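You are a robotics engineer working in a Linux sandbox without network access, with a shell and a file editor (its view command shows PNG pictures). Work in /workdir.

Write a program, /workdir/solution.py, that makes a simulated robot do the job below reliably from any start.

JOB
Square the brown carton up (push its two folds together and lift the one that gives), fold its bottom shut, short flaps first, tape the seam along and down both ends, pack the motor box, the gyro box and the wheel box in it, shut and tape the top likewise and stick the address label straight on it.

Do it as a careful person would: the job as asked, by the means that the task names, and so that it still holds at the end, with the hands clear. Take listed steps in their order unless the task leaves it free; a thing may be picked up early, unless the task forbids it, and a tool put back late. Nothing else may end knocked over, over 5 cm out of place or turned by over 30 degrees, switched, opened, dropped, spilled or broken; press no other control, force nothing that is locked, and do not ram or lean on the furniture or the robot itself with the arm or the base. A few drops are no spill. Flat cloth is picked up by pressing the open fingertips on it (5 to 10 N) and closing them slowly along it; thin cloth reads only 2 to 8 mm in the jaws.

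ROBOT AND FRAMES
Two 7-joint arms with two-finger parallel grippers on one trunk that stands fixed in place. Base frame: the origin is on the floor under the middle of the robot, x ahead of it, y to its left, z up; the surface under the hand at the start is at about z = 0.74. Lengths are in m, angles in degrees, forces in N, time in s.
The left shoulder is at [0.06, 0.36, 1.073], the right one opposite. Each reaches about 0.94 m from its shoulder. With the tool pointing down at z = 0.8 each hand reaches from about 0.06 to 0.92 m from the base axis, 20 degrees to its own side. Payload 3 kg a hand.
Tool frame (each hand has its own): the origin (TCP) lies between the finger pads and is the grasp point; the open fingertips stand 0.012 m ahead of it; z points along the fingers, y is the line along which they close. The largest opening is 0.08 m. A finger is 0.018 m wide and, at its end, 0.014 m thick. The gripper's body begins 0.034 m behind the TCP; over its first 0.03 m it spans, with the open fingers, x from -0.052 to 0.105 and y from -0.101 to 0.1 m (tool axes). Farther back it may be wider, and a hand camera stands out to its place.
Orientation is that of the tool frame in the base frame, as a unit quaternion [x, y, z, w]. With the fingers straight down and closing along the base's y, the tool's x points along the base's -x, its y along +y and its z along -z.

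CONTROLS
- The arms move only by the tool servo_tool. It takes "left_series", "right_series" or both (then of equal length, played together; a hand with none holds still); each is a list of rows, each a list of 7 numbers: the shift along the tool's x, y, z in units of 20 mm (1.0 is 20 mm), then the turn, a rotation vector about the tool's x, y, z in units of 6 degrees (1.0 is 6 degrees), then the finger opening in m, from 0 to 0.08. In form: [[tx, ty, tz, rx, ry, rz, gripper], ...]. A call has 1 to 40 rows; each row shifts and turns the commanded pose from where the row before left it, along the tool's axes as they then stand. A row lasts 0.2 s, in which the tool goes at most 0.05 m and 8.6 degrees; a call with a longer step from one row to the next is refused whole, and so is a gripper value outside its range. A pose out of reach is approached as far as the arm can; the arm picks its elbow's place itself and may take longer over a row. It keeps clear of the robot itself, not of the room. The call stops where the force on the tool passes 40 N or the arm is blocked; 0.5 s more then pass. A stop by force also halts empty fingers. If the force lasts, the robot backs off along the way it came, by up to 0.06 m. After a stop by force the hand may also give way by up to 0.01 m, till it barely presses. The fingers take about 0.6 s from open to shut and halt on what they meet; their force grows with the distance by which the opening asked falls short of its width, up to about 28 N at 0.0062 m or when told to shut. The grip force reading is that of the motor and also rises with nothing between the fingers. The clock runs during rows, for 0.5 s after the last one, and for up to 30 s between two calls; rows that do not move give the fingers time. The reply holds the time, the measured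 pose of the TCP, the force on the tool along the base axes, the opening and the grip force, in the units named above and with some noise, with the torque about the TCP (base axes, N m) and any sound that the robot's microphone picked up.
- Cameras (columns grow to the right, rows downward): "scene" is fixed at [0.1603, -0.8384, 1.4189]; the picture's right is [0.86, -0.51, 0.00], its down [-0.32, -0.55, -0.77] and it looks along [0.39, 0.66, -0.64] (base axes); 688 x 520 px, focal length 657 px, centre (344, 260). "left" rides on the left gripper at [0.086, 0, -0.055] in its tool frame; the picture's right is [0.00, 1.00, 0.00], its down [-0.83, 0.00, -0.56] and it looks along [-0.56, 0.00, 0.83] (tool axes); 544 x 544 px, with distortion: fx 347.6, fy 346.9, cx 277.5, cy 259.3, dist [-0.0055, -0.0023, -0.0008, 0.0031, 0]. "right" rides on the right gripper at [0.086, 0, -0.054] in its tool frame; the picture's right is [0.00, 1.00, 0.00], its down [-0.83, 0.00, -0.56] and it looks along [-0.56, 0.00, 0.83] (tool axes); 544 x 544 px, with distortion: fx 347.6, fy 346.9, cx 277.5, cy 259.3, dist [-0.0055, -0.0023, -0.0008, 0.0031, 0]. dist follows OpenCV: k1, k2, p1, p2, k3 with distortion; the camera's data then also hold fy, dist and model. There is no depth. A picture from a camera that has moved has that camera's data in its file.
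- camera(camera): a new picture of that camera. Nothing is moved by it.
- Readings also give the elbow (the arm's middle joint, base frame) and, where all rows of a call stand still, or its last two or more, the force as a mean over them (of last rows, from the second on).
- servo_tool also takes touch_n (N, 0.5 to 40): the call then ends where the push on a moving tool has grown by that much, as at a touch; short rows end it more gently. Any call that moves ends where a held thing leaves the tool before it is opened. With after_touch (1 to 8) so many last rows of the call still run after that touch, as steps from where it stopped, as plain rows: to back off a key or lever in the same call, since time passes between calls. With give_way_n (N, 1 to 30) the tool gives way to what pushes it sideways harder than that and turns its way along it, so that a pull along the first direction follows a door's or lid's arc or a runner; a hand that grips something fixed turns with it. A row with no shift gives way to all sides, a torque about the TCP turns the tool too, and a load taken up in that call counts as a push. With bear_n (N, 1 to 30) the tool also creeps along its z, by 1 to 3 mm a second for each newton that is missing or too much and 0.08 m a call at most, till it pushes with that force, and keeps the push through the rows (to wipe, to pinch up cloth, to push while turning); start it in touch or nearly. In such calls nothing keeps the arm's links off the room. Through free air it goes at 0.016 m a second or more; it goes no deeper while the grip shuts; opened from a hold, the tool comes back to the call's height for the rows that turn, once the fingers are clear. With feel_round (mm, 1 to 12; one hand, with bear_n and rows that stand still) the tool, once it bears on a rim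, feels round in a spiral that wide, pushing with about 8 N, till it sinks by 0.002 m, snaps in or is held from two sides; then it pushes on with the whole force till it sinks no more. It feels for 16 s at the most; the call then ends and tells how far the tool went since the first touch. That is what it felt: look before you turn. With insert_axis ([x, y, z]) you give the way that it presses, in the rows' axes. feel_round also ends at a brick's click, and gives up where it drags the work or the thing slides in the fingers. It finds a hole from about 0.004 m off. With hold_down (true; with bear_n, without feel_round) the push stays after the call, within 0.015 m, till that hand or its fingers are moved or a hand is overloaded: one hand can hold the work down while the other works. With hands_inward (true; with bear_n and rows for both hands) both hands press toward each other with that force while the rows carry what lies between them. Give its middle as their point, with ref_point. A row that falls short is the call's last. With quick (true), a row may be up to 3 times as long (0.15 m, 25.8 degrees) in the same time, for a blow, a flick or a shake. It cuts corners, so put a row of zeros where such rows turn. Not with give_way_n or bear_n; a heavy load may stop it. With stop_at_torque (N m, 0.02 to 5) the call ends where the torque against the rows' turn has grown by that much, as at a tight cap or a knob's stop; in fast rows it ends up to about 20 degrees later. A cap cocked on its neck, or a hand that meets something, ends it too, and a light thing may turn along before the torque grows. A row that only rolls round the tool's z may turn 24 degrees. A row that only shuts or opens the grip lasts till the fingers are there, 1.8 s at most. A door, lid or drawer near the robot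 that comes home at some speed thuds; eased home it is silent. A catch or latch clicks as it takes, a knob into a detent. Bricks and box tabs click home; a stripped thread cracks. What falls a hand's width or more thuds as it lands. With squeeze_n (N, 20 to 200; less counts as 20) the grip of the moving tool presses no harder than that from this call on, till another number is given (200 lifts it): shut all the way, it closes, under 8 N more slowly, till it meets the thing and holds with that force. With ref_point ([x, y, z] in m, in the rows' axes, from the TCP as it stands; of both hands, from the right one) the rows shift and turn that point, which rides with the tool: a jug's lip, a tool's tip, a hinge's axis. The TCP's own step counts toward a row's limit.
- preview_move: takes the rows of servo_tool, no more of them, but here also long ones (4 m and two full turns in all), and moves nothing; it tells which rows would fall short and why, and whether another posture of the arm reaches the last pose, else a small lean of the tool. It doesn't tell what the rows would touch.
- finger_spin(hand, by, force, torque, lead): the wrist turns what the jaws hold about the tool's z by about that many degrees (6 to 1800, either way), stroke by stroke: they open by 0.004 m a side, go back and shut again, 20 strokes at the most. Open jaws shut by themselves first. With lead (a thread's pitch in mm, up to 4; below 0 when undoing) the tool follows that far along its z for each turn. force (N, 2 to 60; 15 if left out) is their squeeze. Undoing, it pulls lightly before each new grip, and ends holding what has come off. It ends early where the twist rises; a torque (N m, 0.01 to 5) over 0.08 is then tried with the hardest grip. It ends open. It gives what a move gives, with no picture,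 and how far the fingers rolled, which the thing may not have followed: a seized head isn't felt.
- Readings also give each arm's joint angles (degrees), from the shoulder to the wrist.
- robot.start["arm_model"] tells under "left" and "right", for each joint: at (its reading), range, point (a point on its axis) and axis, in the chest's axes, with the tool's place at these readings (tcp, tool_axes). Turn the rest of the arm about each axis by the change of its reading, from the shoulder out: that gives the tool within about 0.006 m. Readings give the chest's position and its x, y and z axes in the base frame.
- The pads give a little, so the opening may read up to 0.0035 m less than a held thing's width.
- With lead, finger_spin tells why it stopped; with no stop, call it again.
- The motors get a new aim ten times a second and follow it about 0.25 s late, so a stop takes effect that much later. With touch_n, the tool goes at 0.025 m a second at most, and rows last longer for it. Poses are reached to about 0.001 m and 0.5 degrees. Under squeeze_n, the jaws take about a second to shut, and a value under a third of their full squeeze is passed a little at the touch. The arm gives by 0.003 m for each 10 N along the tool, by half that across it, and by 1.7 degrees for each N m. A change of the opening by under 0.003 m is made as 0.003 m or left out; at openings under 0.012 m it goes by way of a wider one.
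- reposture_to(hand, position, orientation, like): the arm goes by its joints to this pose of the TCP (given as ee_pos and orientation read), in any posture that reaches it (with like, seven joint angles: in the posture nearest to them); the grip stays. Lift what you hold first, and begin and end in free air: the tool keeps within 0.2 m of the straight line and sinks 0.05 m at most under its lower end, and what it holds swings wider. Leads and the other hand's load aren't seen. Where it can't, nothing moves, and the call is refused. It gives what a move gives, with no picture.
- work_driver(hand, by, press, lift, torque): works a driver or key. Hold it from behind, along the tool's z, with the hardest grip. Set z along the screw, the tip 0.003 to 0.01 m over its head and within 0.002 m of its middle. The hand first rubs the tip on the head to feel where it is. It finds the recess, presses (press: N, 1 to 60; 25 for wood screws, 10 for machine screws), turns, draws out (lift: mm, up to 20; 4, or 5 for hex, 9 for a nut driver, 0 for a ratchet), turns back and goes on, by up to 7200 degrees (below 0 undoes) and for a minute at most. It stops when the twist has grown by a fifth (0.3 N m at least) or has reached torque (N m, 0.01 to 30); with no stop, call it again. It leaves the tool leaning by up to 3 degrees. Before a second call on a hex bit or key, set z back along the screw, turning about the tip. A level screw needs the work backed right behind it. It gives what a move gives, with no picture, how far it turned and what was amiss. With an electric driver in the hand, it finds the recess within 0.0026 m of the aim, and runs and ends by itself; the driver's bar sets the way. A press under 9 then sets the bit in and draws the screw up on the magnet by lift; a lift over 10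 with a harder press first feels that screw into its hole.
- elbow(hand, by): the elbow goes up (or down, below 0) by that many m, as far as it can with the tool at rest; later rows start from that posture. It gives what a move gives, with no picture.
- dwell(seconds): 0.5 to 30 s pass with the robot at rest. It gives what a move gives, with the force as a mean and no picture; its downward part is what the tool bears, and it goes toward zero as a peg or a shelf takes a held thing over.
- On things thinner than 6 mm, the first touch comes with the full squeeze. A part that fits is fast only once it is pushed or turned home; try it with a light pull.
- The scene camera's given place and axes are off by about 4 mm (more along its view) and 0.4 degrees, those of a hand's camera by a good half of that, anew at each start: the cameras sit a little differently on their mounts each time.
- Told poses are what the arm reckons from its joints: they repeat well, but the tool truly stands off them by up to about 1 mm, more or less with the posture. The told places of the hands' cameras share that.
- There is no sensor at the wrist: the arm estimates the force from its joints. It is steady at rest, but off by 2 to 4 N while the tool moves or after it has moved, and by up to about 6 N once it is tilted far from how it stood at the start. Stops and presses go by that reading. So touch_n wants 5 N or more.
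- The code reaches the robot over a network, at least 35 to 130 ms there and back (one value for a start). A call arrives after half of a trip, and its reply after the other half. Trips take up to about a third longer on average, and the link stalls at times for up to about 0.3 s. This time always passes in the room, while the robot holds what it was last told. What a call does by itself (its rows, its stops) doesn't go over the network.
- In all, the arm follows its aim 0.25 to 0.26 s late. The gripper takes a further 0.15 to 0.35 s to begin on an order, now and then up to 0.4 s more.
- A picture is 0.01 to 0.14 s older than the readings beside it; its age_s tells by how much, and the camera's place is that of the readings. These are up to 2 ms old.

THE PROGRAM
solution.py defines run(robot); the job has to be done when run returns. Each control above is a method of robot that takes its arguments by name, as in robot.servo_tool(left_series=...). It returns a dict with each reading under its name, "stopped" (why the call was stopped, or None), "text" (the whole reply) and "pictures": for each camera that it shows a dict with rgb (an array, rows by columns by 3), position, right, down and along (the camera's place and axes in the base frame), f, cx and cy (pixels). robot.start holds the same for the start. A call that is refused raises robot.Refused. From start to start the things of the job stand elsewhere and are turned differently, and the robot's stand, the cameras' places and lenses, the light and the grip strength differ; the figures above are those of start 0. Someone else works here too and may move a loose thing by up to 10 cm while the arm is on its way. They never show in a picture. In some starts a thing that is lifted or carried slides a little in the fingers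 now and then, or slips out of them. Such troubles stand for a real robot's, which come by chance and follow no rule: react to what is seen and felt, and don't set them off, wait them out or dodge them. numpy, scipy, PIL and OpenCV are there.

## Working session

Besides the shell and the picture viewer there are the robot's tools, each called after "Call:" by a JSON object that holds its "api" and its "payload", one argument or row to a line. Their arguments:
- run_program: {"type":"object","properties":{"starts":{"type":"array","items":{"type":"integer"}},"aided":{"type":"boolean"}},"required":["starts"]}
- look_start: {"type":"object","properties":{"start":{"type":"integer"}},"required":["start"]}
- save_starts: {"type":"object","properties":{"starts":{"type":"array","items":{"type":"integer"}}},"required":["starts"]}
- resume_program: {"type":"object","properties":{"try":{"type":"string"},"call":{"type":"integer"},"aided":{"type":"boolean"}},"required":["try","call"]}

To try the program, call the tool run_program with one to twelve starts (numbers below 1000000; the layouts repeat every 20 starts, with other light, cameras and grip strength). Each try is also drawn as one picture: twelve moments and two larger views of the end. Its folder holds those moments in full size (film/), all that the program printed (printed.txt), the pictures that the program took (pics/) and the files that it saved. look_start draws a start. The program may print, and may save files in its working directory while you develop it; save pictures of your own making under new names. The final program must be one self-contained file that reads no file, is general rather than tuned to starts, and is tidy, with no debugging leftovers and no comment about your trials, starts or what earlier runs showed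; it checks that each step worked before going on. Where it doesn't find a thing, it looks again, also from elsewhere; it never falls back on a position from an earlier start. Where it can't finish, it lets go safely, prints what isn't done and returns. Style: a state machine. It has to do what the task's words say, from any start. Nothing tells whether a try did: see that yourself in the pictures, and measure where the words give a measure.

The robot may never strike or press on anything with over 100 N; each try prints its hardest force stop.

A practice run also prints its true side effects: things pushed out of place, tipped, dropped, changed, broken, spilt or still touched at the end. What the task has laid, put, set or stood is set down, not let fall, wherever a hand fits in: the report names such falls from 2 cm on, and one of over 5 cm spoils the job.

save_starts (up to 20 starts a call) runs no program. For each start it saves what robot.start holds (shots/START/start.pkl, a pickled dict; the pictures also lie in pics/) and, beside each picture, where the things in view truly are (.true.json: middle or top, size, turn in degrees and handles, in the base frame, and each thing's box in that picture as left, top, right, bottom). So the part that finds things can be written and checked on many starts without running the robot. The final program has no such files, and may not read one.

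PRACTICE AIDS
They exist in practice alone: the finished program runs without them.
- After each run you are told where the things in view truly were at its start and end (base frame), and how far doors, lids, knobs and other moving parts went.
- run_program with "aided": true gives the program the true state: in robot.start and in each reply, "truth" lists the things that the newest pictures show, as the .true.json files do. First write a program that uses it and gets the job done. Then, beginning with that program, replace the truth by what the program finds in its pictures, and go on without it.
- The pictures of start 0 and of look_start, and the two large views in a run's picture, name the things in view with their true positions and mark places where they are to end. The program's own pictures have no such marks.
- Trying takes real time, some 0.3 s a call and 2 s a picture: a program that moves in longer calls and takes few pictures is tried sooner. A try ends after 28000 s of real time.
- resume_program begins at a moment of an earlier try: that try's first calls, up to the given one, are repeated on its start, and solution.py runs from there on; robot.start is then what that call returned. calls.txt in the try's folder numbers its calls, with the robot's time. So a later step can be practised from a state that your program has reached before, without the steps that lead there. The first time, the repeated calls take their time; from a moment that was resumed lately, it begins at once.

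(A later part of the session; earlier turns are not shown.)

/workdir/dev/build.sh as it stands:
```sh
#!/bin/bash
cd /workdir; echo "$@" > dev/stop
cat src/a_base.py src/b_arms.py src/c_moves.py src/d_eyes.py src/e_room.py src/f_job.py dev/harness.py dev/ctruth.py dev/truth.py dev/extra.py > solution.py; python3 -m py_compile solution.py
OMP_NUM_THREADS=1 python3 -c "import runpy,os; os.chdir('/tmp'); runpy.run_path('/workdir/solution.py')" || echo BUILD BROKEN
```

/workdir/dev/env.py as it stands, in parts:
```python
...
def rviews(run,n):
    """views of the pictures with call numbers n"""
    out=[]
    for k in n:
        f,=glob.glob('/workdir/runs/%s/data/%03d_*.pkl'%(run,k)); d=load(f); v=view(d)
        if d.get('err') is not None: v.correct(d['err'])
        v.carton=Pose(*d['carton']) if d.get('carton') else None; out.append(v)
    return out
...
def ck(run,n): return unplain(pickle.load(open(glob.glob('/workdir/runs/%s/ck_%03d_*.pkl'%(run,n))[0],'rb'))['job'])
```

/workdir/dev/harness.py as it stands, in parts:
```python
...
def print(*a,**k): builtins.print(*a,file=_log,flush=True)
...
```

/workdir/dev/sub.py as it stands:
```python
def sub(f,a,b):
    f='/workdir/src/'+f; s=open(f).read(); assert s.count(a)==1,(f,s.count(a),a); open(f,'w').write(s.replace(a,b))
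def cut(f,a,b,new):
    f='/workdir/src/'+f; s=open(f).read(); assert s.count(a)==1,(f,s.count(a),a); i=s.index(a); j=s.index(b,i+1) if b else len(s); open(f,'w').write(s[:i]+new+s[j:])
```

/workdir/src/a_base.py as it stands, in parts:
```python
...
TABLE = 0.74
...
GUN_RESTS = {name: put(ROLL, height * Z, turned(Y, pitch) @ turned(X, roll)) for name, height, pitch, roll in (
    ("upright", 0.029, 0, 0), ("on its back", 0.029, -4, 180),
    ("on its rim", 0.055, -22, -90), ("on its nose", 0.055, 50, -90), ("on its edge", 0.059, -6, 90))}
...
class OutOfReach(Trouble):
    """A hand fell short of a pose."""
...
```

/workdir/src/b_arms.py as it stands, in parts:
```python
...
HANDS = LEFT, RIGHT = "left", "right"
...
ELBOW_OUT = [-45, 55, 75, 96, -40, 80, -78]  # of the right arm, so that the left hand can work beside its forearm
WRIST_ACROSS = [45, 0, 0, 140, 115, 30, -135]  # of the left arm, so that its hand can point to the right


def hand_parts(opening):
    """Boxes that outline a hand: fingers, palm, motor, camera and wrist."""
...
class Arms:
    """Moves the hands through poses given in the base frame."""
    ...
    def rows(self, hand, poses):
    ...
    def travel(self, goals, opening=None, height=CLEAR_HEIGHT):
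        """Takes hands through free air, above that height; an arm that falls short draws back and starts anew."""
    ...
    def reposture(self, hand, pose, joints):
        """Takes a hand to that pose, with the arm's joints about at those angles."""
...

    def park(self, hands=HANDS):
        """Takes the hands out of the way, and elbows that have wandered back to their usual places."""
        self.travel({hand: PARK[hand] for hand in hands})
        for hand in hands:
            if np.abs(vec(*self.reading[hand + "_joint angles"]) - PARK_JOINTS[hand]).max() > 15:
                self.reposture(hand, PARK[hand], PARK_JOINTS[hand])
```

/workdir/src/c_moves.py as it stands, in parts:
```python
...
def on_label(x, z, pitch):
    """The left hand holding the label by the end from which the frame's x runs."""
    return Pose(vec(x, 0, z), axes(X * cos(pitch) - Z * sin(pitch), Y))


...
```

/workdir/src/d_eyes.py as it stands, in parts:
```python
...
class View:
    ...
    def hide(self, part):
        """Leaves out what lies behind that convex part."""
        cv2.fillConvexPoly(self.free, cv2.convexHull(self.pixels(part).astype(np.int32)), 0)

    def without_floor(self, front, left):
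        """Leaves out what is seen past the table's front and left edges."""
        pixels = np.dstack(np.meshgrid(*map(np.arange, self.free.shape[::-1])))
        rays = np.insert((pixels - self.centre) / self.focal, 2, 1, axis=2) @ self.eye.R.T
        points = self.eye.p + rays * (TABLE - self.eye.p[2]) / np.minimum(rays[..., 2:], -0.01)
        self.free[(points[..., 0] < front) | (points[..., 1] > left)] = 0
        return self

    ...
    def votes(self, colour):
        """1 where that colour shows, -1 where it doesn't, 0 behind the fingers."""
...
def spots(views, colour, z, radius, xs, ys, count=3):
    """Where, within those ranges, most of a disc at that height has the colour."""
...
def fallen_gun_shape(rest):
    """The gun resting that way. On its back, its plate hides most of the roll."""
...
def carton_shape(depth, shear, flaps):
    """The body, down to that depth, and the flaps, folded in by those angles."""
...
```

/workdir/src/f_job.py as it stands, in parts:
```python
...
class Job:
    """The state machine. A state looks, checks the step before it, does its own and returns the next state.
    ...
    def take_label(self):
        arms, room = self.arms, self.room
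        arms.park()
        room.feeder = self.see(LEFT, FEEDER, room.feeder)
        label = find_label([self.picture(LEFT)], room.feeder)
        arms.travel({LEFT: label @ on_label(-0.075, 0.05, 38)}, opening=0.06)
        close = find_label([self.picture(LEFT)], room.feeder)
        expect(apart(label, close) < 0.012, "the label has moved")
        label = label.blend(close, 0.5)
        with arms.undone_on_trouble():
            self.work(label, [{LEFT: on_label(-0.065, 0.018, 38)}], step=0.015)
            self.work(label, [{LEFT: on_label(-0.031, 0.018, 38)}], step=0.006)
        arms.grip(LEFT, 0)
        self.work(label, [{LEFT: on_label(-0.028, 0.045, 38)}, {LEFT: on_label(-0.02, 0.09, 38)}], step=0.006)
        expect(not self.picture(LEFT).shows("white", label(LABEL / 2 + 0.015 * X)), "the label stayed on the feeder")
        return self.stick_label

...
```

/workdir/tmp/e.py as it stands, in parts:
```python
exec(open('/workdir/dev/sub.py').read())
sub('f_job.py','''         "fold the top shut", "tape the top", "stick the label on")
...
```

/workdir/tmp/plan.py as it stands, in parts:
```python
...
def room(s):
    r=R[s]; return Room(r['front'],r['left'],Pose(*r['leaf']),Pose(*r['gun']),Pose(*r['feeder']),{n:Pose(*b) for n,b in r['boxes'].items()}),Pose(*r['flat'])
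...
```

```bash
cd /workdir; cat runs/128*/log.txt | cut -c1-900 | head -70
```

```text
resumed /workdir/runs/115_start104/ck_446_take_label.pkl
   451 label feeder at 0.777 0.007 -23 err  -0.7  -1.3  -0.4 q0.83
      l [22 33  8 69  1 89 30] elbow [0.28 0.26 1.29]
      r [-23 -24   0 142   0  62 -23] elbow [ 0.01 -0.34  1.4 ]
{'stopped': None, 'text': 'every row is in reach', 'every row is in reach': '', 'truth': [{'name': 'brown carton', 'centre': [0.535, -0.102, 0.786], 'size': [0.19, 0.089, 0.004], 'yaw': 13.0, 'tilt': 90, 'foot_top_z': [0.742, 0.831]}, {'name': 'motor box', 'centre': [0.516, -0.182, 0.765], 'size': [0.068, 0.048, 0.036], 'yaw': 13.0, 'tilt': 0, 'foot_top_z': [0.747, 0.783]}, {'name': 'brown carton inside', 'top': [0.551, -0.169, 0.748], 'size': [0.178, 0.123], 'yaw': 13.0}, {'name': 'gyro box', 'centre': [0.515, -0.179, 0.796], 'size': [0.06, 0.042, 0.026], 'yaw': 13.0, 'tilt': 0, 'foot_top_z': [0.783, 0.809]}, {'name': 'wheel box', 'centre': [0.597, -0.164, 0.762], 'size': [0.086, 0.045, 0.03], 'yaw': 13.0, 'tilt': 0, 'foot_top_z': [0.747, 0.777]}, {'name': 'address label', 'centre': [0.743, 0.023, 0.815], 'size': [0.06, 0.09, 0.0], 'yaw': -113.0, 'tilt': 0, 'foot_top_z': [0.814, 0.816]}
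[20, 30, 15, 120, -110, 45, 50]
      l [ -10   26   34  111 -128    9   26] elbow [0.26 0.35 1.33]
      r [-23 -24   0 142   0  62 -23] elbow [ 0.01 -0.34  1.4 ]
{'stopped': None, 'text': 'every row is in reach', 'every row is in reach': '', 'truth': [{'name': 'brown carton', 'centre': [0.535, -0.102, 0.786], 'size': [0.19, 0.089, 0.004], 'yaw': 13.0, 'tilt': 90, 'foot_top_z': [0.742, 0.831]}, {'name': 'motor box', 'centre': [0.516, -0.182, 0.765], 'size': [0.068, 0.048, 0.036], 'yaw': 13.0, 'tilt': 0, 'foot_top_z': [0.747, 0.783]}, {'name': 'brown carton inside', 'top': [0.551, -0.169, 0.748], 'size': [0.178, 0.123], 'yaw': 13.0}, {'name': 'gyro box', 'centre': [0.515, -0.179, 0.796], 'size': [0.06, 0.042, 0.026], 'yaw': 13.0, 'tilt': 0, 'foot_top_z': [0.783, 0.809]}, {'name': 'wheel box', 'centre': [0.597, -0.164, 0.762], 'size': [0.086, 0.045, 0.03], 'yaw': 13.0, 'tilt': 0, 'foot_top_z': [0.747, 0.777]}, {'name': 'address label', 'centre': [0.743, 0.023, 0.815], 'size': [0.06, 0.09, 0.0], 'yaw': -113.0, 'tilt': 0, 'foot_top_z': [0.814, 0.816]}
[-30, 60, 60, 115, -145, 35, 15]
      l [ -37   42   65  116 -123   24    3] elbow [0.29 0.44 1.29]
      r [-23 -24   0 142   0  62 -23] elbow [ 0.01 -0.34  1.4 ]
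{'stopped': None, 'text': 'every row is in reach', 'every row is in reach': '', 'truth': [{'name': 'brown carton', 'centre': [0.535, -0.102, 0.786], 'size': [0.19, 0.089, 0.004], 'yaw': 13.0, 'tilt': 90, 'foot_top_z': [0.742, 0.831]}, {'name': 'motor box', 'centre': [0.516, -0.182, 0.765], 'size': [0.068, 0.048, 0.036], 'yaw': 13.0, 'tilt': 0, 'foot_top_z': [0.747, 0.783]}, {'name': 'brown carton inside', 'top': [0.551, -0.169, 0.748], 'size': [0.178, 0.123], 'yaw': 13.0}, {'name': 'gyro box', 'centre': [0.515, -0.179, 0.796], 'size': [0.06, 0.042, 0.026], 'yaw': 13.0, 'tilt': 0, 'foot_top_z': [0.783, 0.809]}, {'name': 'wheel box', 'centre': [0.597, -0.164, 0.762], 'size': [0.086, 0.045, 0.03], 'yaw': 13.0, 'tilt': 0, 'foot_top_z': [0.747, 0.777]}, {'name': 'address label', 'centre': [0.743, 0.023, 0.815], 'size': [0.06, 0.09, 0.0], 'yaw': -113.0, 'tilt': 0, 'foot_top_z': [0.814, 0.816]}
[-19, 14, 25, 148, 143, 33, 99]
      l [ 47  25 -19 103 164  -2 116] elbow [0.22 0.23 1.33]
      r [-23 -24   0 142   0  62 -23] elbow [ 0.01 -0.34  1.4 ]
{'stopped': None, 'text': 'left hand would fall short: row 1, 2, 3 (row 1: joint 5, 7 at its end (1 is at the shoulder); short by 0.039 m and 1.0 degrees; another posture of the arm reaches the last pose)', 'left hand would fall short': 'row 1, 2, 3 (row 1: joint 5, 7 at its end (1 is at the shoulder); short by 0.039 m and 1.0 degrees; another posture of the arm reaches the last pose)', 'truth': [{'name': 'brown carton', 'centre': [0.535, -0.102, 0.786], 'size': [0.19, 0.089, 0.004], 'yaw': 13.0, 'tilt': 90, 'foot_top_z': [0.742, 0.831]}, {'name': 'motor box', 'centre': [0.516, -0.182, 0.765], 'size': [0.068, 0.048, 0.036], 'yaw': 13.0, 'tilt': 0, 'foot_top_z': [0.747, 0.783]}, {'name': 'brown carton inside', 'top': [0.551, -0.169, 0.748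], 'size': [0.178, 0.123], 'yaw': 13.0}, {'name': 'gyro box', 'centre': [0.515, -0.179, 0.796], 'size': [0.06, 0.042, 0.026], 'yaw': 13.0, 'tilt': 0, 'fo
[-77, 74, 68, 144, -159, 36, -8]
      l [ -48   68   82  120 -128   44  -15] elbow [0.32 0.53 1.18]
      r [-23 -24   0 142   0  62 -23] elbow [ 0.01 -0.34  1.4 ]
{'stopped': None, 'text': 'every row is in reach', 'every row is in reach': '', 'truth': [{'name': 'brown carton', 'centre': [0.535, -0.102, 0.786], 'size': [0.19, 0.089, 0.004], 'yaw': 13.0, 'tilt': 90, 'foot_top_z': [0.742, 0.831]}, {'name': 'motor box', 'centre': [0.516, -0.182, 0.765], 'size': [0.068, 0.048, 0.036], 'yaw': 13.0, 'tilt': 0, 'foot_top_z': [0.747, 0.783]}, {'name': 'brown carton inside', 'top': [0.551, -0.169, 0.748], 'size': [0.178, 0.123], 'yaw': 13.0}, {'name': 'gyro box', 'centre': [0.515, -0.179, 0.796], 'size': [0.06, 0.042, 0.026], 'yaw': 13.0, 'tilt': 0, 'foot_top_z': [0.783, 0.809]}, {'name': 'wheel box', 'centre': [0.597, -0.164, 0.762], 'size': [0.086, 0.045, 0.03], 'yaw': 13.0, 'tilt': 0, 'foot_top_z': [0.747, 0.777]}, {'name': 'address label', 'centre': [0.743, 0.023, 0.815], 'size': [0.06, 0.09, 0.0], 'yaw': -113.0, 'tilt': 0, 'foot_top_z': [0.814, 0.816]}
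end 459 978.3 not done: ['stick the label on']
```

```bash
cd /workdir; cat dev/kin.py | head -70; grep -h "label feeder at" runs/1[01]*/log.txt | awk '{print $5,$6,$7}' | sort -u | awk '{printf "%.2f %.2f %d\n",$1,$2,$3}' | sort -u | column -c 200
```

```text
import pickle,numpy as np,math
from scipy.spatial.transform import Rotation as Rot
np.set_printoptions(suppress=True,precision=3,linewidth=200)
_M=pickle.load(open('/workdir/shots/0/start.pkl','rb'))['arm_model']
CH=np.array([0,0,1.073])
def V(*a): return np.array(a,float)
def unit(v): v=np.asarray(v,float); return v/np.linalg.norm(v)
def rod(a,t):
    K=np.array([[0,-a[2],a[1]],[a[2],0,-a[0]],[-a[1],a[0],0]]); return np.eye(3)+math.sin(t)*K+(1-math.cos(t))*K@K
def rot(a,d): return rod(unit(a),math.radians(d))
def frame(z, x=None, y=None):
    z=unit(z)
    if x is not None:
        x=np.asarray(x,float); x=unit(x-z*(x@z)); y=np.cross(z,x)
    else:
        y=np.asarray(y,float); y=unit(y-z*(y@z)); x=np.cross(y,z)
    return np.column_stack([x,y,z])
X,Y,Z=np.eye(3); DOWN=frame(-Z,x=-X)
class Arm:
    def __init__(s,h):
        m=_M[h]; s.at=np.array(m['at']); s.lim=np.array(m['range']); s.P=np.array(m['point'])+CH; s.A=np.array([unit(a) for a in m['axis']])
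        s.tcp=np.array(m['tcp'])+CH; s.R=Rot.from_matrix(np.array(m['tool_axes']).T).as_matrix(); s.h=h
        s.home=V(10,0,0,130,0,55,10)
    def fk(s,q):
        R=np.eye(3); t=np.zeros(3); P=[];A=[]
        for i in range(7):
            P.append(R@s.P[i]+t); A.append(R@s.A[i])
            r=rod(s.A[i],math.radians(q[i]-s.at[i])); t=R@(s.P[i]-r@s.P[i])+t; R=R@r
        return R@s.tcp+t,R@s.R,np.array(P),np.array(A)
    def ik(s,p,R,q,n=60,bias=0.0):
        q=np.array(q,float)
        for it in range(n):
            pp,RR,P,A=s.fk(q); e=np.r_[p-pp,0.2*Rot.from_matrix(R@RR.T).as_rotvec()]
            if np.linalg.norm(e)<2e-4 and (bias==0 or it>25): return q,True
            J=np.vstack([np.cross(A,pp-P).T,0.2*A.T]); Ji=J.T@np.linalg.inv(J@J.T+1e-4*np.eye(6))
            dq=np.degrees(Ji@e)
            if bias:
                mid=s.lim.mean(1); half=(s.lim[:,1]-s.lim[:,0])/2; u=(q-mid)/half
                dq+=(np.eye(7)-Ji@J)@(-bias*(u**5*60+ (q-s.home)/half*np.array([1,.3,2,.3,.3,.3,0])*3)) *(it<22)
            dq*=min(1,15/max(1e-9,abs(dq).max())); q=np.clip(q+dq,s.lim[:,0]+1,s.lim[:,1]-1)
        return q,np.linalg.norm(e)<1e-3
    def margin(s,q): return np.minimum(q-s.lim[:,0],s.lim[:,1]-q).min()
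    def path(s,poses,q=None,bias=1.0,show=True):
        q=s.home if q is None else q; out=[]; p0,R0=s.fk(q)[:2]
        for p,R in poses:
            w=Rot.from_matrix(R0.T@R).as_rotvec(); n=int(max(np.linalg.norm(p-p0)/0.04,np.degrees(np.linalg.norm(w))/10))+1; good=True
            for k in range(1,n+1):
                q,ok=s.ik(p0+(p-p0)*k/n,R0@Rot.from_rotvec(w*k/n).as_matrix(),q,bias=bias); good&=ok
            p0,R0=p,R; out.append((q,ok))
            if show:
                P=s.fk(q)[2]; print(s.h[0],'ok ' if good else ('end' if ok else 'BAD'),np.round(q).astype(int),'m%3d'%s.margin(q),'elb',P[3].round(2),'wr',P[4].round(2))
        return out
    def capsules(s,q):
        p,R,P,A=s.fk(q)
        return [(P[0],P[2],0.065),(P[2],P[3],0.065),(P[3],P[4],0.065),(P[4],P[6]-R[:,2]*0.107,0.06),(P[6]-R[:,2]*0.14,P[6]-R[:,2]*0.03,0.05)]
L=Arm('left'); Rr=Arm('right')bash: column: command not found
```

```bash
cd /workdir; grep -H "label feeder at" runs/115*/log.txt runs/10[0-9]*/log.txt | awk -F'[/ ]+' '{print $2,$8,$9,$10}' | sort -u -k1,1 | paste -sd';' | cut -c1-1500; grep -H "== take_label" runs/115*/log.txt runs/10[0-9]*/log.txt | sort -u -t/ -k2,2 | sed 's/runs.//; s/.log.txt:== take_label call//' | paste -sd';'
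cat > tmp/e1.py <<'EOF'
exec(open('/workdir/dev/sub.py').read())
sub('b_arms.py','''WRIST_ACROSS = [45, 0, 0, 140, 115, 30, -135]  # of the left arm, so that its hand can point to the right
''','''WRIST_ACROSS = [45, 0, 0, 140, 115, 30, -135]  # of the left arm, so that its hand can point to the right
POINTING_AHEAD = ([30, 25, 0, 125, 0, -10, -75], [-10, 30, 35, 120, -120, 30, 30],  # postures of the left arm
                  [-35, 50, 62, 115, -135, 30, 10], [-65, 70, 75, 135, -145, 40, -10])
''')
sub('b_arms.py','''    def park(self, hands=HANDS):''','''    def begin(self, hand, way, postures):
        """Takes a hand to the start of that way, in the first of those postures from which the arm can follow it."""
        for joints in postures:
            self.reposture(hand, way[0], joints)
            if "every row is in reach" in self.robot.preview_move(**{hand + "_series": self.rows(hand, way[1:])})["text"]:
                return
        raise OutOfReach(hand)

    def park(self, hands=HANDS):''')
sub('f_job.py','''        arms.travel({LEFT: label @ on_label(-0.075, 0.05, 38)}, opening=0.06)
''','''        farthest = [label @ on_label(x, z, 36) for x, z in ((-0.09, 0.2), (-0.08, 0.05), (-0.07, 0.01), (-0.025, 0.01), (-0.02, 0.1))]
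        arms.begin(LEFT, farthest, POINTING_AHEAD[min(self.visit - 1, 2):])
        self.work(label, [{LEFT: on_label(-0.075, 0.05, 38)}], opening=0.06)
''')
EOF
python3 tmp/e1.py; cat > dev/extra.py <<'EOF'
K=int(open('/workdir/dev/mode').read()); POINTING_AHEAD=POINTING_AHEAD[K:]
_work=Job.work
def work(self,*a,**o):
    r=_work(self,*a,**o)
    if self.robot.state in('take_label','stick_label'): print('   ',self.robot.n,np.round(self.arms.reading['left_joint angles']).astype(int),np.round(self.arms.reading['left_elbow'],2))
    return r
Job.work=work
_rp=Arms.reposture
def rp(self,hand,*a):
    _rp(self,hand,*a); print('    repost',hand,np.round(self.reading[hand+'_joint angles']).astype(int))
Arms.reposture=rp
EOF
echo 0 > dev/mode; dev/build.sh
```

```text
100_start63 0.591 -0.025 -26;100_start64 0.779 0.007 -23;100_start65 0.687 0.128 -1;100_start66 0.665 0.128 31;100_start67 0.644 0.168 -0;100_start68 0.716 0.059 7;100_start69 0.612 0.171 -27;100_start70 0.613 0.083 12;100_start80 0.611 -0.050 1;100_start81 0.628 -0.069 -2;105_start100 0.611 -0.050 2;105_start101 0.630 -0.069 -0;105_start71 0.583 0.078 -0;105_start72 0.657 0.045 -4;105_start83 0.591 -0.025 -26;105_start89 0.614 0.169 -26;105_start90 0.613 0.083 12;105_start93 0.622 0.043 -13;105_start94 0.590 0.209 37;105_start95 0.597 0.131 18;115_start102 0.735 0.001 -11;115_start103 0.592 -0.025 -25;115_start104 0.778 0.006 -23;115_start105 0.684 0.129 0;115_start106 0.662 0.129 30;115_start107 0.643 0.169 0;115_start108 0.718 0.061 8;115_start109 0.611 0.171 -26;115_start110 0.614 0.079 12;115_start111 0.585 0.079 -0
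100_start65 421 t=910;100_start66 420 t=920;100_start67 416 t=878;100_start69 445 t=907;100_start70 455 t=986;100_start80 444 t=925;105_start100 431 t=896;105_start71 454 t=971;105_start72 453 t=954;105_start89 447 t=940;105_start90 514 t=1073;105_start94 469 t=964;115_start102 562 t=1122;115_start103 524 t=1042;115_start104 446 t=934;115_start105 426 t=881;115_start106 428 t=906;115_start107 684 t=1287;115_start108 447 t=922
```

Call:
{"api": "resume_program", "payload": {
  "try": "115_start104",
  "call": 446,
  "aided": true
}}

```text
start 104: the program ran to its end; ended at 1049 s after 52 calls; force stops 0; side effects: none; picture: runs/129_start104/film.png
truly, at the start (base frame, m): brown carton middle [0.567, -0.225, 0.742], turned 3.0 degrees; motor box middle [0.533, 0.113, 0.758], turned 100.0 degrees; brown carton inside top [0.569, -0.263, 0.811], turned 3.0 degrees; gyro box middle [0.774, 0.15, 0.753], turned 80.0 degrees; wheel box middle [0.549, -0.043, 0.755], turned -82.0 degrees; address label middle [0.743, 0.023, 0.815], turned -113.0 degrees; brown carton left bottom flap middle [0.543, -0.301, 0.748], turned to 0.0 degrees (shut 90.0, open 0.0); brown carton left wall middle [0.539, -0.226, 0.748], turned to 2.0 degrees (shut 90.0, open 0.0); brown carton front bottom flap middle [0.571, -0.304, 0.742], turned to 0.0 degrees (shut 90.0, open 0.0); label feeder middle [0.778, 0.008, 0.777], turned -113.0 degrees; brown carton left top flap middle [0.535, -0.151, 0.748], turned to 0.0 degrees (shut 90.0, open 0.0); brown carton front top flap middle [0.563, -0.146, 0.742], turned to 0.0 degrees (shut 90.0, open 0.0); brown carton back bottom flap middle [0.706, -0.297, 0.75], turned to 0.0 degrees (shut 90.0, open 0.0); red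 tape gun middle [0.668, -0.449, 0.769], turned 16.0 degrees; brown carton back wall middle [0.702, -0.218, 0.75], turned to 178.0 degrees (shut 90.0, open 0.0); brown carton back top flap middle [0.697, -0.139, 0.75], turned to 0.0 degrees (shut 90.0, open 0.0)
truly, at the end (base frame, m): brown carton middle [0.536, -0.101, 0.786], turned 13.0 degrees; address label middle [0.541, -0.139, 0.833], turned -76.0 degrees; new propeller middle [0.599, -0.61, 0.765], turned 0.0 degrees; thick washer middle [0.504, -0.702, 0.751], turned 90.0 degrees; red tape gun middle [0.655, -0.451, 0.769], turned 16.0 degrees; knurled nut middle [0.504, -0.754, 0.753], turned 90.0 degrees; brown carton back top flap middle [0.562, -0.202, 0.831], turned to 89.9 degrees (shut 90.0, open 0.0); brown carton left top flap middle [0.492, -0.182, 0.827], turned to 89.8 degrees (shut 90.0, open 0.0); brown carton back wall middle [0.57, -0.236, 0.786], turned to 91.4 degrees (shut 90.0, open 0.0); spinner cone middle [0.504, -0.814, 0.771], turned 90.0 degrees; brown carton left wall middle [0.459, -0.191, 0.786], turned to 88.6 degrees (shut 90.0, open 0.0)
truly, parts that move: brown carton left bottom flap turns from 90 (shut) to 0 (open) degrees: 0 at the start, 0 to 0 on the way, 0 at the end; brown carton left wall turns from 90 (shut) to 0 (open) degrees: 2 at the start, 2 to 88.6 on the way, 88.6 at the end; brown carton front bottom flap turns from 90 (shut) to 0 (open) degrees: 0 at the start, 0 to 90 on the way, 90 at the end; brown carton left top flap turns from 90 (shut) to 0 (open) degrees: 0 at the start, 0 to 89.9 on the way, 89.8 at the end; brown carton front top flap turns from 90 (shut) to 0 (open) degrees: 0 at the start, 0 to 90.3 on the way, 90.2 at the end; brown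 carton back bottom flap turns from 90 (shut) to 0 (open) degrees: 0 at the start, 0 to 0 on the way, 0 at the end; brown carton back wall turns from 90 (shut) to 0 (open) degrees: 178 at the start, 91.4 to 178 on the way, 91.4 at the end; brown carton back top flap turns from 90 (shut) to 0 (open) degrees: 0 at the start, 0 to 90.1 on the way, 89.9 at the end
```

```bash
cd /workdir; cat runs/129*/log.txt | cut -c1-250 | head -70
```

```text
resumed /workdir/runs/115_start104/ck_446_take_label.pkl
    repost right [-23 -24   0 142   0  62 -23]
   451 label feeder at 0.777 0.007 -24 err   0.0  -1.4  -0.8 q0.86
    repost left [ 41  19 -13 129   7 -22 -89]
    repost left [ -25   26   50  114 -120   12   13]
    456 [ -21   48   48  108 -142   24   23] [0.34 0.4  1.24]
    459 [ -19   54   46  104 -145   24   23] [0.35 0.4  1.21]
    460 [ -15   57   44   96 -141   21   18] [0.36 0.38 1.2 ]
    462 [ -14   49   42   97 -127   17   10] [0.34 0.37 1.24]
== stick_label call 465 t=968
    467 [ 17  47  45 101 -86  62  31] [0.3  0.23 1.24]
== release_label call 468 t=977
== press_label call 476 t=997
    repost left [ 17 -27   1 144   0  62  17]
    repost right [-23 -24   0 142   0  62 -23]
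== check_label call 486 t=1028
   491 carton at 0.554 -0.169 14 flaps 90 90 90 90 (90 90 90 90) err   0.4  -0.6   0.6 sh 88.6 q0.70
   495 label at 0.540 -0.140 14 err  -1.2  -0.5   0.5 q0.61
end 496 1048.9 not done: []
```

Call:
{"api": "resume_program", "payload": {
  "try": "105_start89",
  "call": 447,
  "aided": true
}}

```text
start 89: the program ran to its end; ended at 1047 s after 49 calls; force stops 1, the hardest at 46 N; side effects: none; picture: runs/130_start89/film.png
truly, at the start (base frame, m): motor box middle [0.33, 0.179, 0.758], turned -30.0 degrees; brown carton inside top [0.353, -0.067, 0.811], turned -82.0 degrees; gyro box middle [0.378, 0.26, 0.753], turned 171.0 degrees; wheel box middle [0.455, 0.127, 0.755], turned 27.0 degrees; address label middle [0.579, 0.188, 0.815], turned -115.0 degrees; brown carton back top flap middle [0.487, -0.185, 0.75], turned to 0.0 degrees (shut 90.0, open 0.0); brown carton front top flap middle [0.469, -0.051, 0.742], turned to 0.0 degrees (shut 90.0, open 0.0); label feeder middle [0.613, 0.172, 0.777], turned -115.0 degrees; brown carton right top flap middle [0.487, -0.213, 0.744], turned to -0.0 degrees (shut 90.0, open 0.0); brown carton left top flap middle [0.462, -0.024, 0.748], turned to 0.0 degrees (shut 90.0, open 0.0); brown carton back wall middle [0.409, -0.195, 0.75], turned to 178.0 degrees (shut 90.0, open 0.0); brown carton right wall middle [0.412, -0.223, 0.744], turned to 2.0 degrees (shut 90.0, open 0.0); brown carton left wall middle [0.387, -0.034, 0.748], turned to 2.0 degrees (shut 90.0, open 0.0); red tape gun middle [0.54, -0.335, 0.769], turned 1.0 degrees; carton leaflet middle [0.809, -0.067, 0.873], turned -90.0 degrees; brown carton back bottom flap middle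 [0.33, -0.206, 0.75], turned to 0.0 degrees (shut 90.0, open 0.0)
truly, at the end (base frame, m): brown carton middle [0.466, 0.017, 0.786], turned 22.0 degrees; address label middle [0.475, -0.018, 0.833], turned -68.0 degrees; new propeller middle [0.449, -0.51, 0.765], turned 0.0 degrees; thick washer middle [0.354, -0.602, 0.751], turned 90.0 degrees; label feeder middle [0.613, 0.172, 0.777], turned -115.0 degrees; brown carton front top flap middle [0.479, -0.015, 0.831], turned to 90.2 degrees (shut 90.0, open 0.0); knurled nut middle [0.354, -0.654, 0.753], turned 90.0 degrees; spinner cone middle [0.354, -0.714, 0.771], turned 90.0 degrees; brown carton right top flap middle [0.552, -0.024, 0.827], turned to 89.9 degrees (shut 90.0, open 0.0); red tape gun middle [0.546, -0.334, 0.769], turned 1.0 degrees; brown carton left top flap middle [0.436, -0.07, 0.827], turned to 89.9 degrees (shut 90.0, open 0.0); brown carton back top flap middle [0.508, -0.079, 0.831], turned to 89.9 degrees (shut 90.0, open 0.0); brown carton right wall middle [0.584, -0.01, 0.786], turned to 88.7 degrees (shut 90.0, open 0.0); broken propeller middle [0.671, -0.673, 0.745], turned -82.0 degrees; brown carton left wall middle [0.404, -0.083, 0.786], turned to 88.7 degrees (shut 90.0, open 0.0)
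truly, parts that move: brown carton back top flap turns from 90 (shut) to 0 (open) degrees: 0 at the start, -89.9 to 90.4 on the way, 89.9 at the end; brown carton front top flap turns from 90 (shut) to 0 (open) degrees: 0 at the start, -89.1 to 90.4 on the way, 90.2 at the end; brown carton right top flap turns from 90 (shut) to 0 (open) degrees: -0 at the start, -0 to 101.2 on the way, 89.9 at the end; brown carton left top flap turns from 90 (shut) to 0 (open) degrees: 0 at the start, 0 to 104 on the way, 89.9 at the end; brown carton back wall turns from 90 (shut) to 0 (open) degrees: 178 at the start, 52.1 to 178 on the way, 91.3 at the end; brown carton right wall turns from 90 (shut) to 0 (open) degrees: 2 at the start, 2 to 127.9 on the way, 88.7 at the end; brown carton left wall turns from 90 (shut) to 0 (open) degrees: 2 at the start, 2 to 127.9 on the way, 88.7 at the end; brown carton back bottom flap turns from 90 (shut) to 0 (open) degrees: 0 at the start, -1.6 to 90.5 on the way, 90 at the end
```

```bash
cd /workdir; cat runs/130*/log.txt | cut -c1-250 | head -40; echo 1 > dev/mode
```

```text
resumed /workdir/runs/105_start89/ck_447_take_label.pkl
   451 label feeder at 0.611 0.184 -59 err   3.3   1.2   0.7 q0.61
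    repost left [  78  -59  -88  153  -33   13 -136]
    455 [ 101  -59 -118  149  -39   -5 -143] [0.19 0.63 1.21]
    458 [ 106  -61 -123  146  -40   -7 -144] [0.21 0.63 1.19]
    459 [ 114  -60 -124  142  -38  -10 -142] [0.24 0.6  1.19]
    461 [ 107  -55 -113  145  -36   -4 -136] [0.22 0.6  1.23]
== stick_label call 464 t=966
    466 [ 77  23 -26 129 -56  32  34] [0.14 0.18 1.33]
== release_label call 467 t=977
== press_label call 475 t=996
    repost left [ 16 -27   2 144   1  62  17]
    repost right [-23 -24   1 142   0  62 -23]
== check_label call 485 t=1028
   490 carton at 0.493 -0.047 23 flaps 90 90 90 90 (90 90 90 90) err  -0.7   0.0   0.5 sh 88.7 q0.70
   494 label at 0.472 -0.018 21 err  -2.5   0.7  -0.6 q0.68
end 495 1047.5 not done: []
```

Call:
{"api": "resume_program", "payload": {
  "try": "115_start103",
  "call": 524,
  "aided": true
}}

```text
start 103: the program crashed; ended at 1039 s after 0 calls; force stops 1, the hardest at 40 N; side effects: none; picture: runs/131_start103/film.png
truly, at the start (base frame, m): brown carton middle [0.412, -0.197, 0.742], turned -111.0 degrees; motor box middle [0.349, -0.014, 0.758], turned 5.0 degrees; brown carton inside top [0.376, -0.184, 0.811], turned -111.0 degrees; gyro box middle [0.351, 0.104, 0.753], turned -38.0 degrees; wheel box middle [0.46, 0.068, 0.755], turned 69.0 degrees; address label middle [0.558, -0.007, 0.815], turned -116.0 degrees; brown carton back top flap middle [0.438, -0.352, 0.75], turned to 0.0 degrees (shut 90.0, open 0.0); brown carton front top flap middle [0.486, -0.225, 0.742], turned to 0.0 degrees (shut 90.0, open 0.0); brown carton left top flap middle [0.492, -0.198, 0.748], turned to 0.0 degrees (shut 90.0, open 0.0); brown carton right top flap middle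 [0.425, -0.376, 0.744], turned to -0.0 degrees (shut 90.0, open 0.0); carton leaflet middle [0.802, -0.236, 0.873], turned -85.0 degrees; red tape gun middle [0.437, -0.499, 0.769], turned -7.0 degrees; brown carton back wall middle [0.364, -0.324, 0.75], turned to 178.0 degrees (shut 90.0, open 0.0); brown carton left wall middle [0.422, -0.172, 0.748], turned to 2.0 degrees (shut 90.0, open 0.0); brown carton right wall middle [0.354, -0.35, 0.744], turned to 2.0 degrees (shut 90.0, open 0.0); label feeder middle [0.592, -0.024, 0.777], turned -116.0 degrees
truly, at the end (base frame, m): brown carton middle [0.458, -0.196, 0.786], turned 28.0 degrees; motor box middle [0.458, -0.28, 0.765], turned 27.0 degrees; brown carton inside top [0.49, -0.257, 0.748], turned 28.0 degrees; gyro box middle [0.455, -0.277, 0.796], turned -153.0 degrees; wheel box middle [0.531, -0.237, 0.762], turned -154.0 degrees; address label middle [0.558, -0.007, 0.815], turned -116.0 degrees; brown carton left top flap middle [0.435, -0.284, 0.827], turned to 89.9 degrees (shut 90.0, open 0.0); brown carton front top flap middle [0.473, -0.226, 0.831], turned to 90.3 degrees (shut 90.0, open 0.0); brown carton back top flap middle [0.509, -0.286, 0.831], turned to 90.1 degrees (shut 90.0, open 0.0); label feeder middle [0.592, -0.024, 0.777], turned -116.0 degrees; brown carton left wall middle [0.405, -0.301, 0.786], turned to 88.4 degrees (shut 90.0, open 0.0); red tape gun middle [0.424, -0.496, 0.769], turned -7.0 degrees; brown carton back wall middle [0.525, -0.317, 0.786], turned to 91.6 degrees (shut 90.0, open 0.0); brown carton left bottom flap middle [0.435, -0.284, 0.745], turned to 89.7 degrees (shut 90.0, open 0.0); brown carton front bottom flap middle [0.473, -0.226, 0.742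], turned to 90.0 degrees (shut 90.0, open 0.0); brown carton back bottom flap middle [0.509, -0.286, 0.742], turned to 90.0 degrees (shut 90.0, open 0.0)
truly, parts that move: brown carton back top flap turns from 90 (shut) to 0 (open) degrees: 0 at the start, -84.4 to 90.4 on the way, 90.1 at the end; brown carton front top flap turns from 90 (shut) to 0 (open) degrees: 0 at the start, -82.9 to 90.4 on the way, 90.3 at the end; brown carton left top flap turns from 90 (shut) to 0 (open) degrees: 0 at the start, 0 to 99.2 on the way, 89.9 at the end; brown carton right top flap turns from 90 (shut) to 0 (open) degrees: -0 at the start, -0 to 101.2 on the way, 89.9 at the end; brown carton back wall turns from 90 (shut) to 0 (open) degrees: 178 at the start, 45 to 178 on the way, 91.6 at the end; brown carton left wall turns from 90 (shut) to 0 (open) degrees: 2 at the start, 2 to 135 on the way, 88.4 at the end; brown carton right wall turns from 90 (shut) to 0 (open) degrees: 2 at the start, 2 to 135 on the way, 88.4 at the end; brown carton back bottom flap turns from 90 (shut) to 0 (open) degrees: 0 at the start, -1.5 to 90.4 on the way, 90 at the end
Traceback (most recent call last):
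  File "solution.py", line 2316, in run
    job=Job(Spy(robot)); job.robot=job.arms.robot; SPY[0]=job.robot; job.robot.job=job; state=resume(job); first=state is not None; state=state or job.survey
                                                                                              ~~~~~~^^^^^
  File "solution.py", line 2243, in resume
    raise RuntimeError('no checkpoint')
RuntimeError: no checkpoint
```

```bash
cd /workdir; cat runs/131*/log.txt | cut -c1-250 | head -40
```

```text
(no output)
```

```bash
cd /workdir; cat dev/env.py; sed -n '/== put_gun_back call 4/,$p' runs/115_start109/log.txt | cut -c1-200 | head -40; ls runs/115_start109/data | grep find_gun | head -20
```

```text
import sys,glob,os; sys.path.insert(0,'/workdir/dev')
exec(''.join(open('/workdir/src/'+f).read() for f in ('a_base.py','b_arms.py','c_moves.py','d_eyes.py','e_room.py')))
from data import load,sheet
from lay import truth
exec(open('/workdir/dev/scene.py').read())
np.set_printoptions(suppress=True,precision=3,linewidth=200)
def files(s,pat='survey'): return sorted(glob.glob('/workdir/runs/04[678]_start%d/data/*%s*.pkl'%(20+s,pat)))
def view(d):
    if isinstance(d,str): d=load(d)
    p=d['pic']; H=Pose(*d['hand']) if 'hand' in d else Pose(vec(*p['position']),np.column_stack([p[a] for a in('right','down','along')]))@CAMERA.inverse()
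    v=View(p,H,d.get('gap',0.08),d.get('white')); v.rgb=p['rgb']; v.T=d['T']; v.cam=d['cam']; return v
def views(s,pat='survey'):
    E={h:find_mount_error([view(f) for f in files(s)+files(s,'near') if f.endswith(h+'.pkl')]) for h in HANDS}
    return [v.correct(E[v.cam]) for v in [view(f) for f in files(s,pat) if 'scene' not in f]]
exec(open('/workdir/dev/ctruth.py').read())
def overlay(v,parts):
    im=v.rgb.astype(np.uint8).copy()
    for p in parts: cv2.polylines(im,[cv2.convexHull(v.pixels(p).astype(np.int32))],True,(0,255,0),1)
    return im
def rviews(run,n):
    """views of the pictures with call numbers n"""
    out=[]
    for k in n:
        f,=glob.glob('/workdir/runs/%s/data/%03d_*.pkl'%(run,k)); d=load(f); v=view(d)
        if d.get('err') is not None: v.correct(d['err'])
        v.carton=Pose(*d['carton']) if d.get('carton') else None; out.append(v)
    return out
import pickle
def unplain(o):
    if type(o) is tuple and len(o)==3 and isinstance(o[0],str):
        if o[0]=='__pose__': return Pose(o[1],o[2])
        if o[0]=='__obj__': x=object.__new__(globals()[o[1]]); x.__dict__.update(unplain(o[2])); return x
    if isinstance(o,dict): return {k:unplain(v) for k,v in o.items()}
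    if type(o) in(list,tuple): return type(o)(unplain(v) for v in o)
    return o
def ck(run,n): return unplain(pickle.load(open(glob.glob('/workdir/runs/%s/ck_%03d_*.pkl'%(run,n))[0],'rb'))['job'])
== put_gun_back call 456 t=925
   STOP 457 stopped in row 16 (right hand): the held thing left the tool; the commanded pose is now the measured one
   SOUND 457 ['thud']
put_gun_back: a thing has slipped out of the fingers
  461 t=931  l[0.447 -0.014 0.848] F[-0 1 5] g79.6 j4=121| r[0.493 -0.375 1.100] F[0 -1 0] g0.0 j4=118|  btf=90.2 fbf=90 ftf=90.3 ltf=89.9 lw=88.6 rtf=89.9 | C [0.449, -0.001, 0.786] yaw 25.0 tilt 90
      l [  11   29   20  121 -129  -10   94] elbow [0.27 0.29 1.31]
      r [-98  29  85 118  24  96  12] elbow [ 0.12 -0.53  1.35]
== put_gun_back call 462 t=933
   467 fit_shape: the tape gun was not found q0.00
put_gun_back: the tape gun was not found
  470 t=947  l[0.440 0.239 1.080] F[-0 0 3] g79.6 j4=144| r[0.552 -0.332 1.076] F[0 -1 0] g80.0 j4=119|  btf=90.1 fbf=90 ftf=90.3 ltf=89.9 lw=88.6 rtf=89.9 | C [0.449, 0.0, 0.786] yaw 25.0 tilt 90
      l [ 16 -27   1 144   0  62  18] elbow [-0.    0.38  1.39]
      r [-102    8  108  119   -7   76    9] elbow [ 0.13 -0.4   1.39]
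== find_gun call 471 t=948
   483 carton at 0.478 -0.061 25 flaps 90 90 90 90 (90 90 90 90) err  -1.0   1.0   0.1 sh 88.6 q0.89
   483 fit_shape: the tape gun was not found q-0.22
   483 fit_shape: the tape gun was not found q-0.32
   483 fit_shape: the tape gun was not found q-0.30
   483 fit_shape: the tape gun was not found q-0.12
   483 fit_shape: the tape gun was not found q-0.16
find_gun: the tape gun was not found
  486 t=964  l[0.440 0.240 1.080] F[-1 -1 3] g79.6 j4=144| r[0.440 -0.520 1.080] F[-0 -1 1] g80.0 j4=142|  btf=90.1 fbf=90 ftf=90.3 ltf=89.9 rtf=89.9 rw=88.6 | C [0.449, 0.0, 0.786] yaw 25.0 tilt 90
      l [ 16 -27   2 144   1  62  17] elbow [-0.01  0.38  1.39]
      r [-24 -24   1 142   0  62 -23] elbow [ 0.01 -0.34  1.4 ]
== find_gun call 487 t=968
   498 carton at 0.479 -0.062 26 flaps 90 90 90 90 (90 90 90 90) err  -1.0   0.1   0.6 sh 88.6 q0.90
   498 fit_shape: the tape gun was not found q-0.18
   498 fit_shape: the tape gun was not found q-0.01
   498 fit_shape: the tape gun was not found q-0.22
   498 fit_shape: the tape gun was not found q-0.24
   498 fit_shape: the tape gun was not found q-0.19
find_gun: the tape gun was not found
  501 t=979  l[0.440 0.240 1.079] F[-1 1 0] g79.6 j4=144| r[0.440 -0.521 1.080] F[0 -0 -0] g80.0 j4=142|  btf=90.1 fbf=90 ftf=90.3 ltf=89.9 rtf=89.9 rw=88.6 | C [0.449, 0.0, 0.786] yaw 25.0 tilt 90
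      l [ 15 -27   2 144   1  62  16] elbow [-0.01  0.37  1.39]
      r [-26 -24   2 142   1  62 -24] elbow [ 0.01 -0.33  1.39]
== find_gun call 502 t=983
   513 carton at 0.478 -0.062 25 flaps 90 90 90 90 (90 90 90 90) err  -1.0   0.8   0.1 sh 88.6 q0.80
   513 fit_shape: the tape gun was not found q-0.19
   513 fit_shape: the tape gun was not found q0.02
   513 fit_shape: the tape gun was not found q-0.19
474_find_gun_left.pkl
476_find_gun_right.pkl
479_find_gun_left.pkl
481_find_gun_right.pkl
490_find_gun_left.pkl
492_find_gun_right.pkl
495_find_gun_left.pkl
497_find_gun_right.pkl
505_find_gun_left.pkl
507_find_gun_right.pkl
510_find_gun_left.pkl
512_find_gun_right.pkl
520_find_gun_left.pkl
522_find_gun_right.pkl
525_find_gun_left.pkl
527_find_gun_right.pkl
535_find_gun_left.pkl
537_find_gun_right.pkl
540_find_gun_left.pkl
542_find_gun_right.pkl
```

```bash
cd /workdir; cat > tmp/t1.py <<'EOF'
exec(open('/workdir/dev/env.py').read())
run='115_start109'; J=ck(run,471); room=J['room']
vs=rviews(run,[474,476,479,481])
for v in vs:
    v.without_floor(room.front,room.left)
    for part in map(J['carton'],carton_shape(J['carton'].p[2]-TABLE,0,[90]*4)): v.hide(part)
print([v.T.get('red tape gun') for v in vs][3], room.leaflet.p, room.front)
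for rest in GUN_RESTS:
    sh=fallen_gun_shape(rest)
    print(rest, spots(vs,'warm',TABLE+0.055,0.035,(room.front, room.leaflet.p[0] + 0.05),(room.right-0.15,0)))
ims=[np.hstack([v.rgb.astype(np.uint8), np.dstack([((v.votes('warm')+1)*127).astype(np.uint8)]*3)]) for v in (vs[1],vs[3])]
cv2.imwrite('/workdir/tmp/m.png',np.vstack(ims)[...,::-1])
EOF
OMP_NUM_THREADS=1 python3 tmp/t1.py
```

```text
{'name': 'red tape gun', 'centre': [0.694, -0.215, 0.767], 'size': [0.307, 0.125, 0.058], 'yaw': -90.0, 'tilt': 176, 'foot_top_z': [0.727, 0.808], 'handles': [[0.711, -0.121, 0.761]]} [ 0.711 -0.2    0.74 ] 0.24500000000000005
upright [array([ 0.649, -0.258,  0.   ]), array([ 0.721, -0.142,  0.   ])]
on its back [array([ 0.649, -0.258,  0.   ]), array([ 0.721, -0.142,  0.   ])]
on its rim [array([ 0.649, -0.258,  0.   ]), array([ 0.721, -0.142,  0.   ])]
on its nose [array([ 0.649, -0.258,  0.   ]), array([ 0.721, -0.142,  0.   ])]
on its edge [array([ 0.649, -0.258,  0.   ]), array([ 0.721, -0.142,  0.   ])]
```

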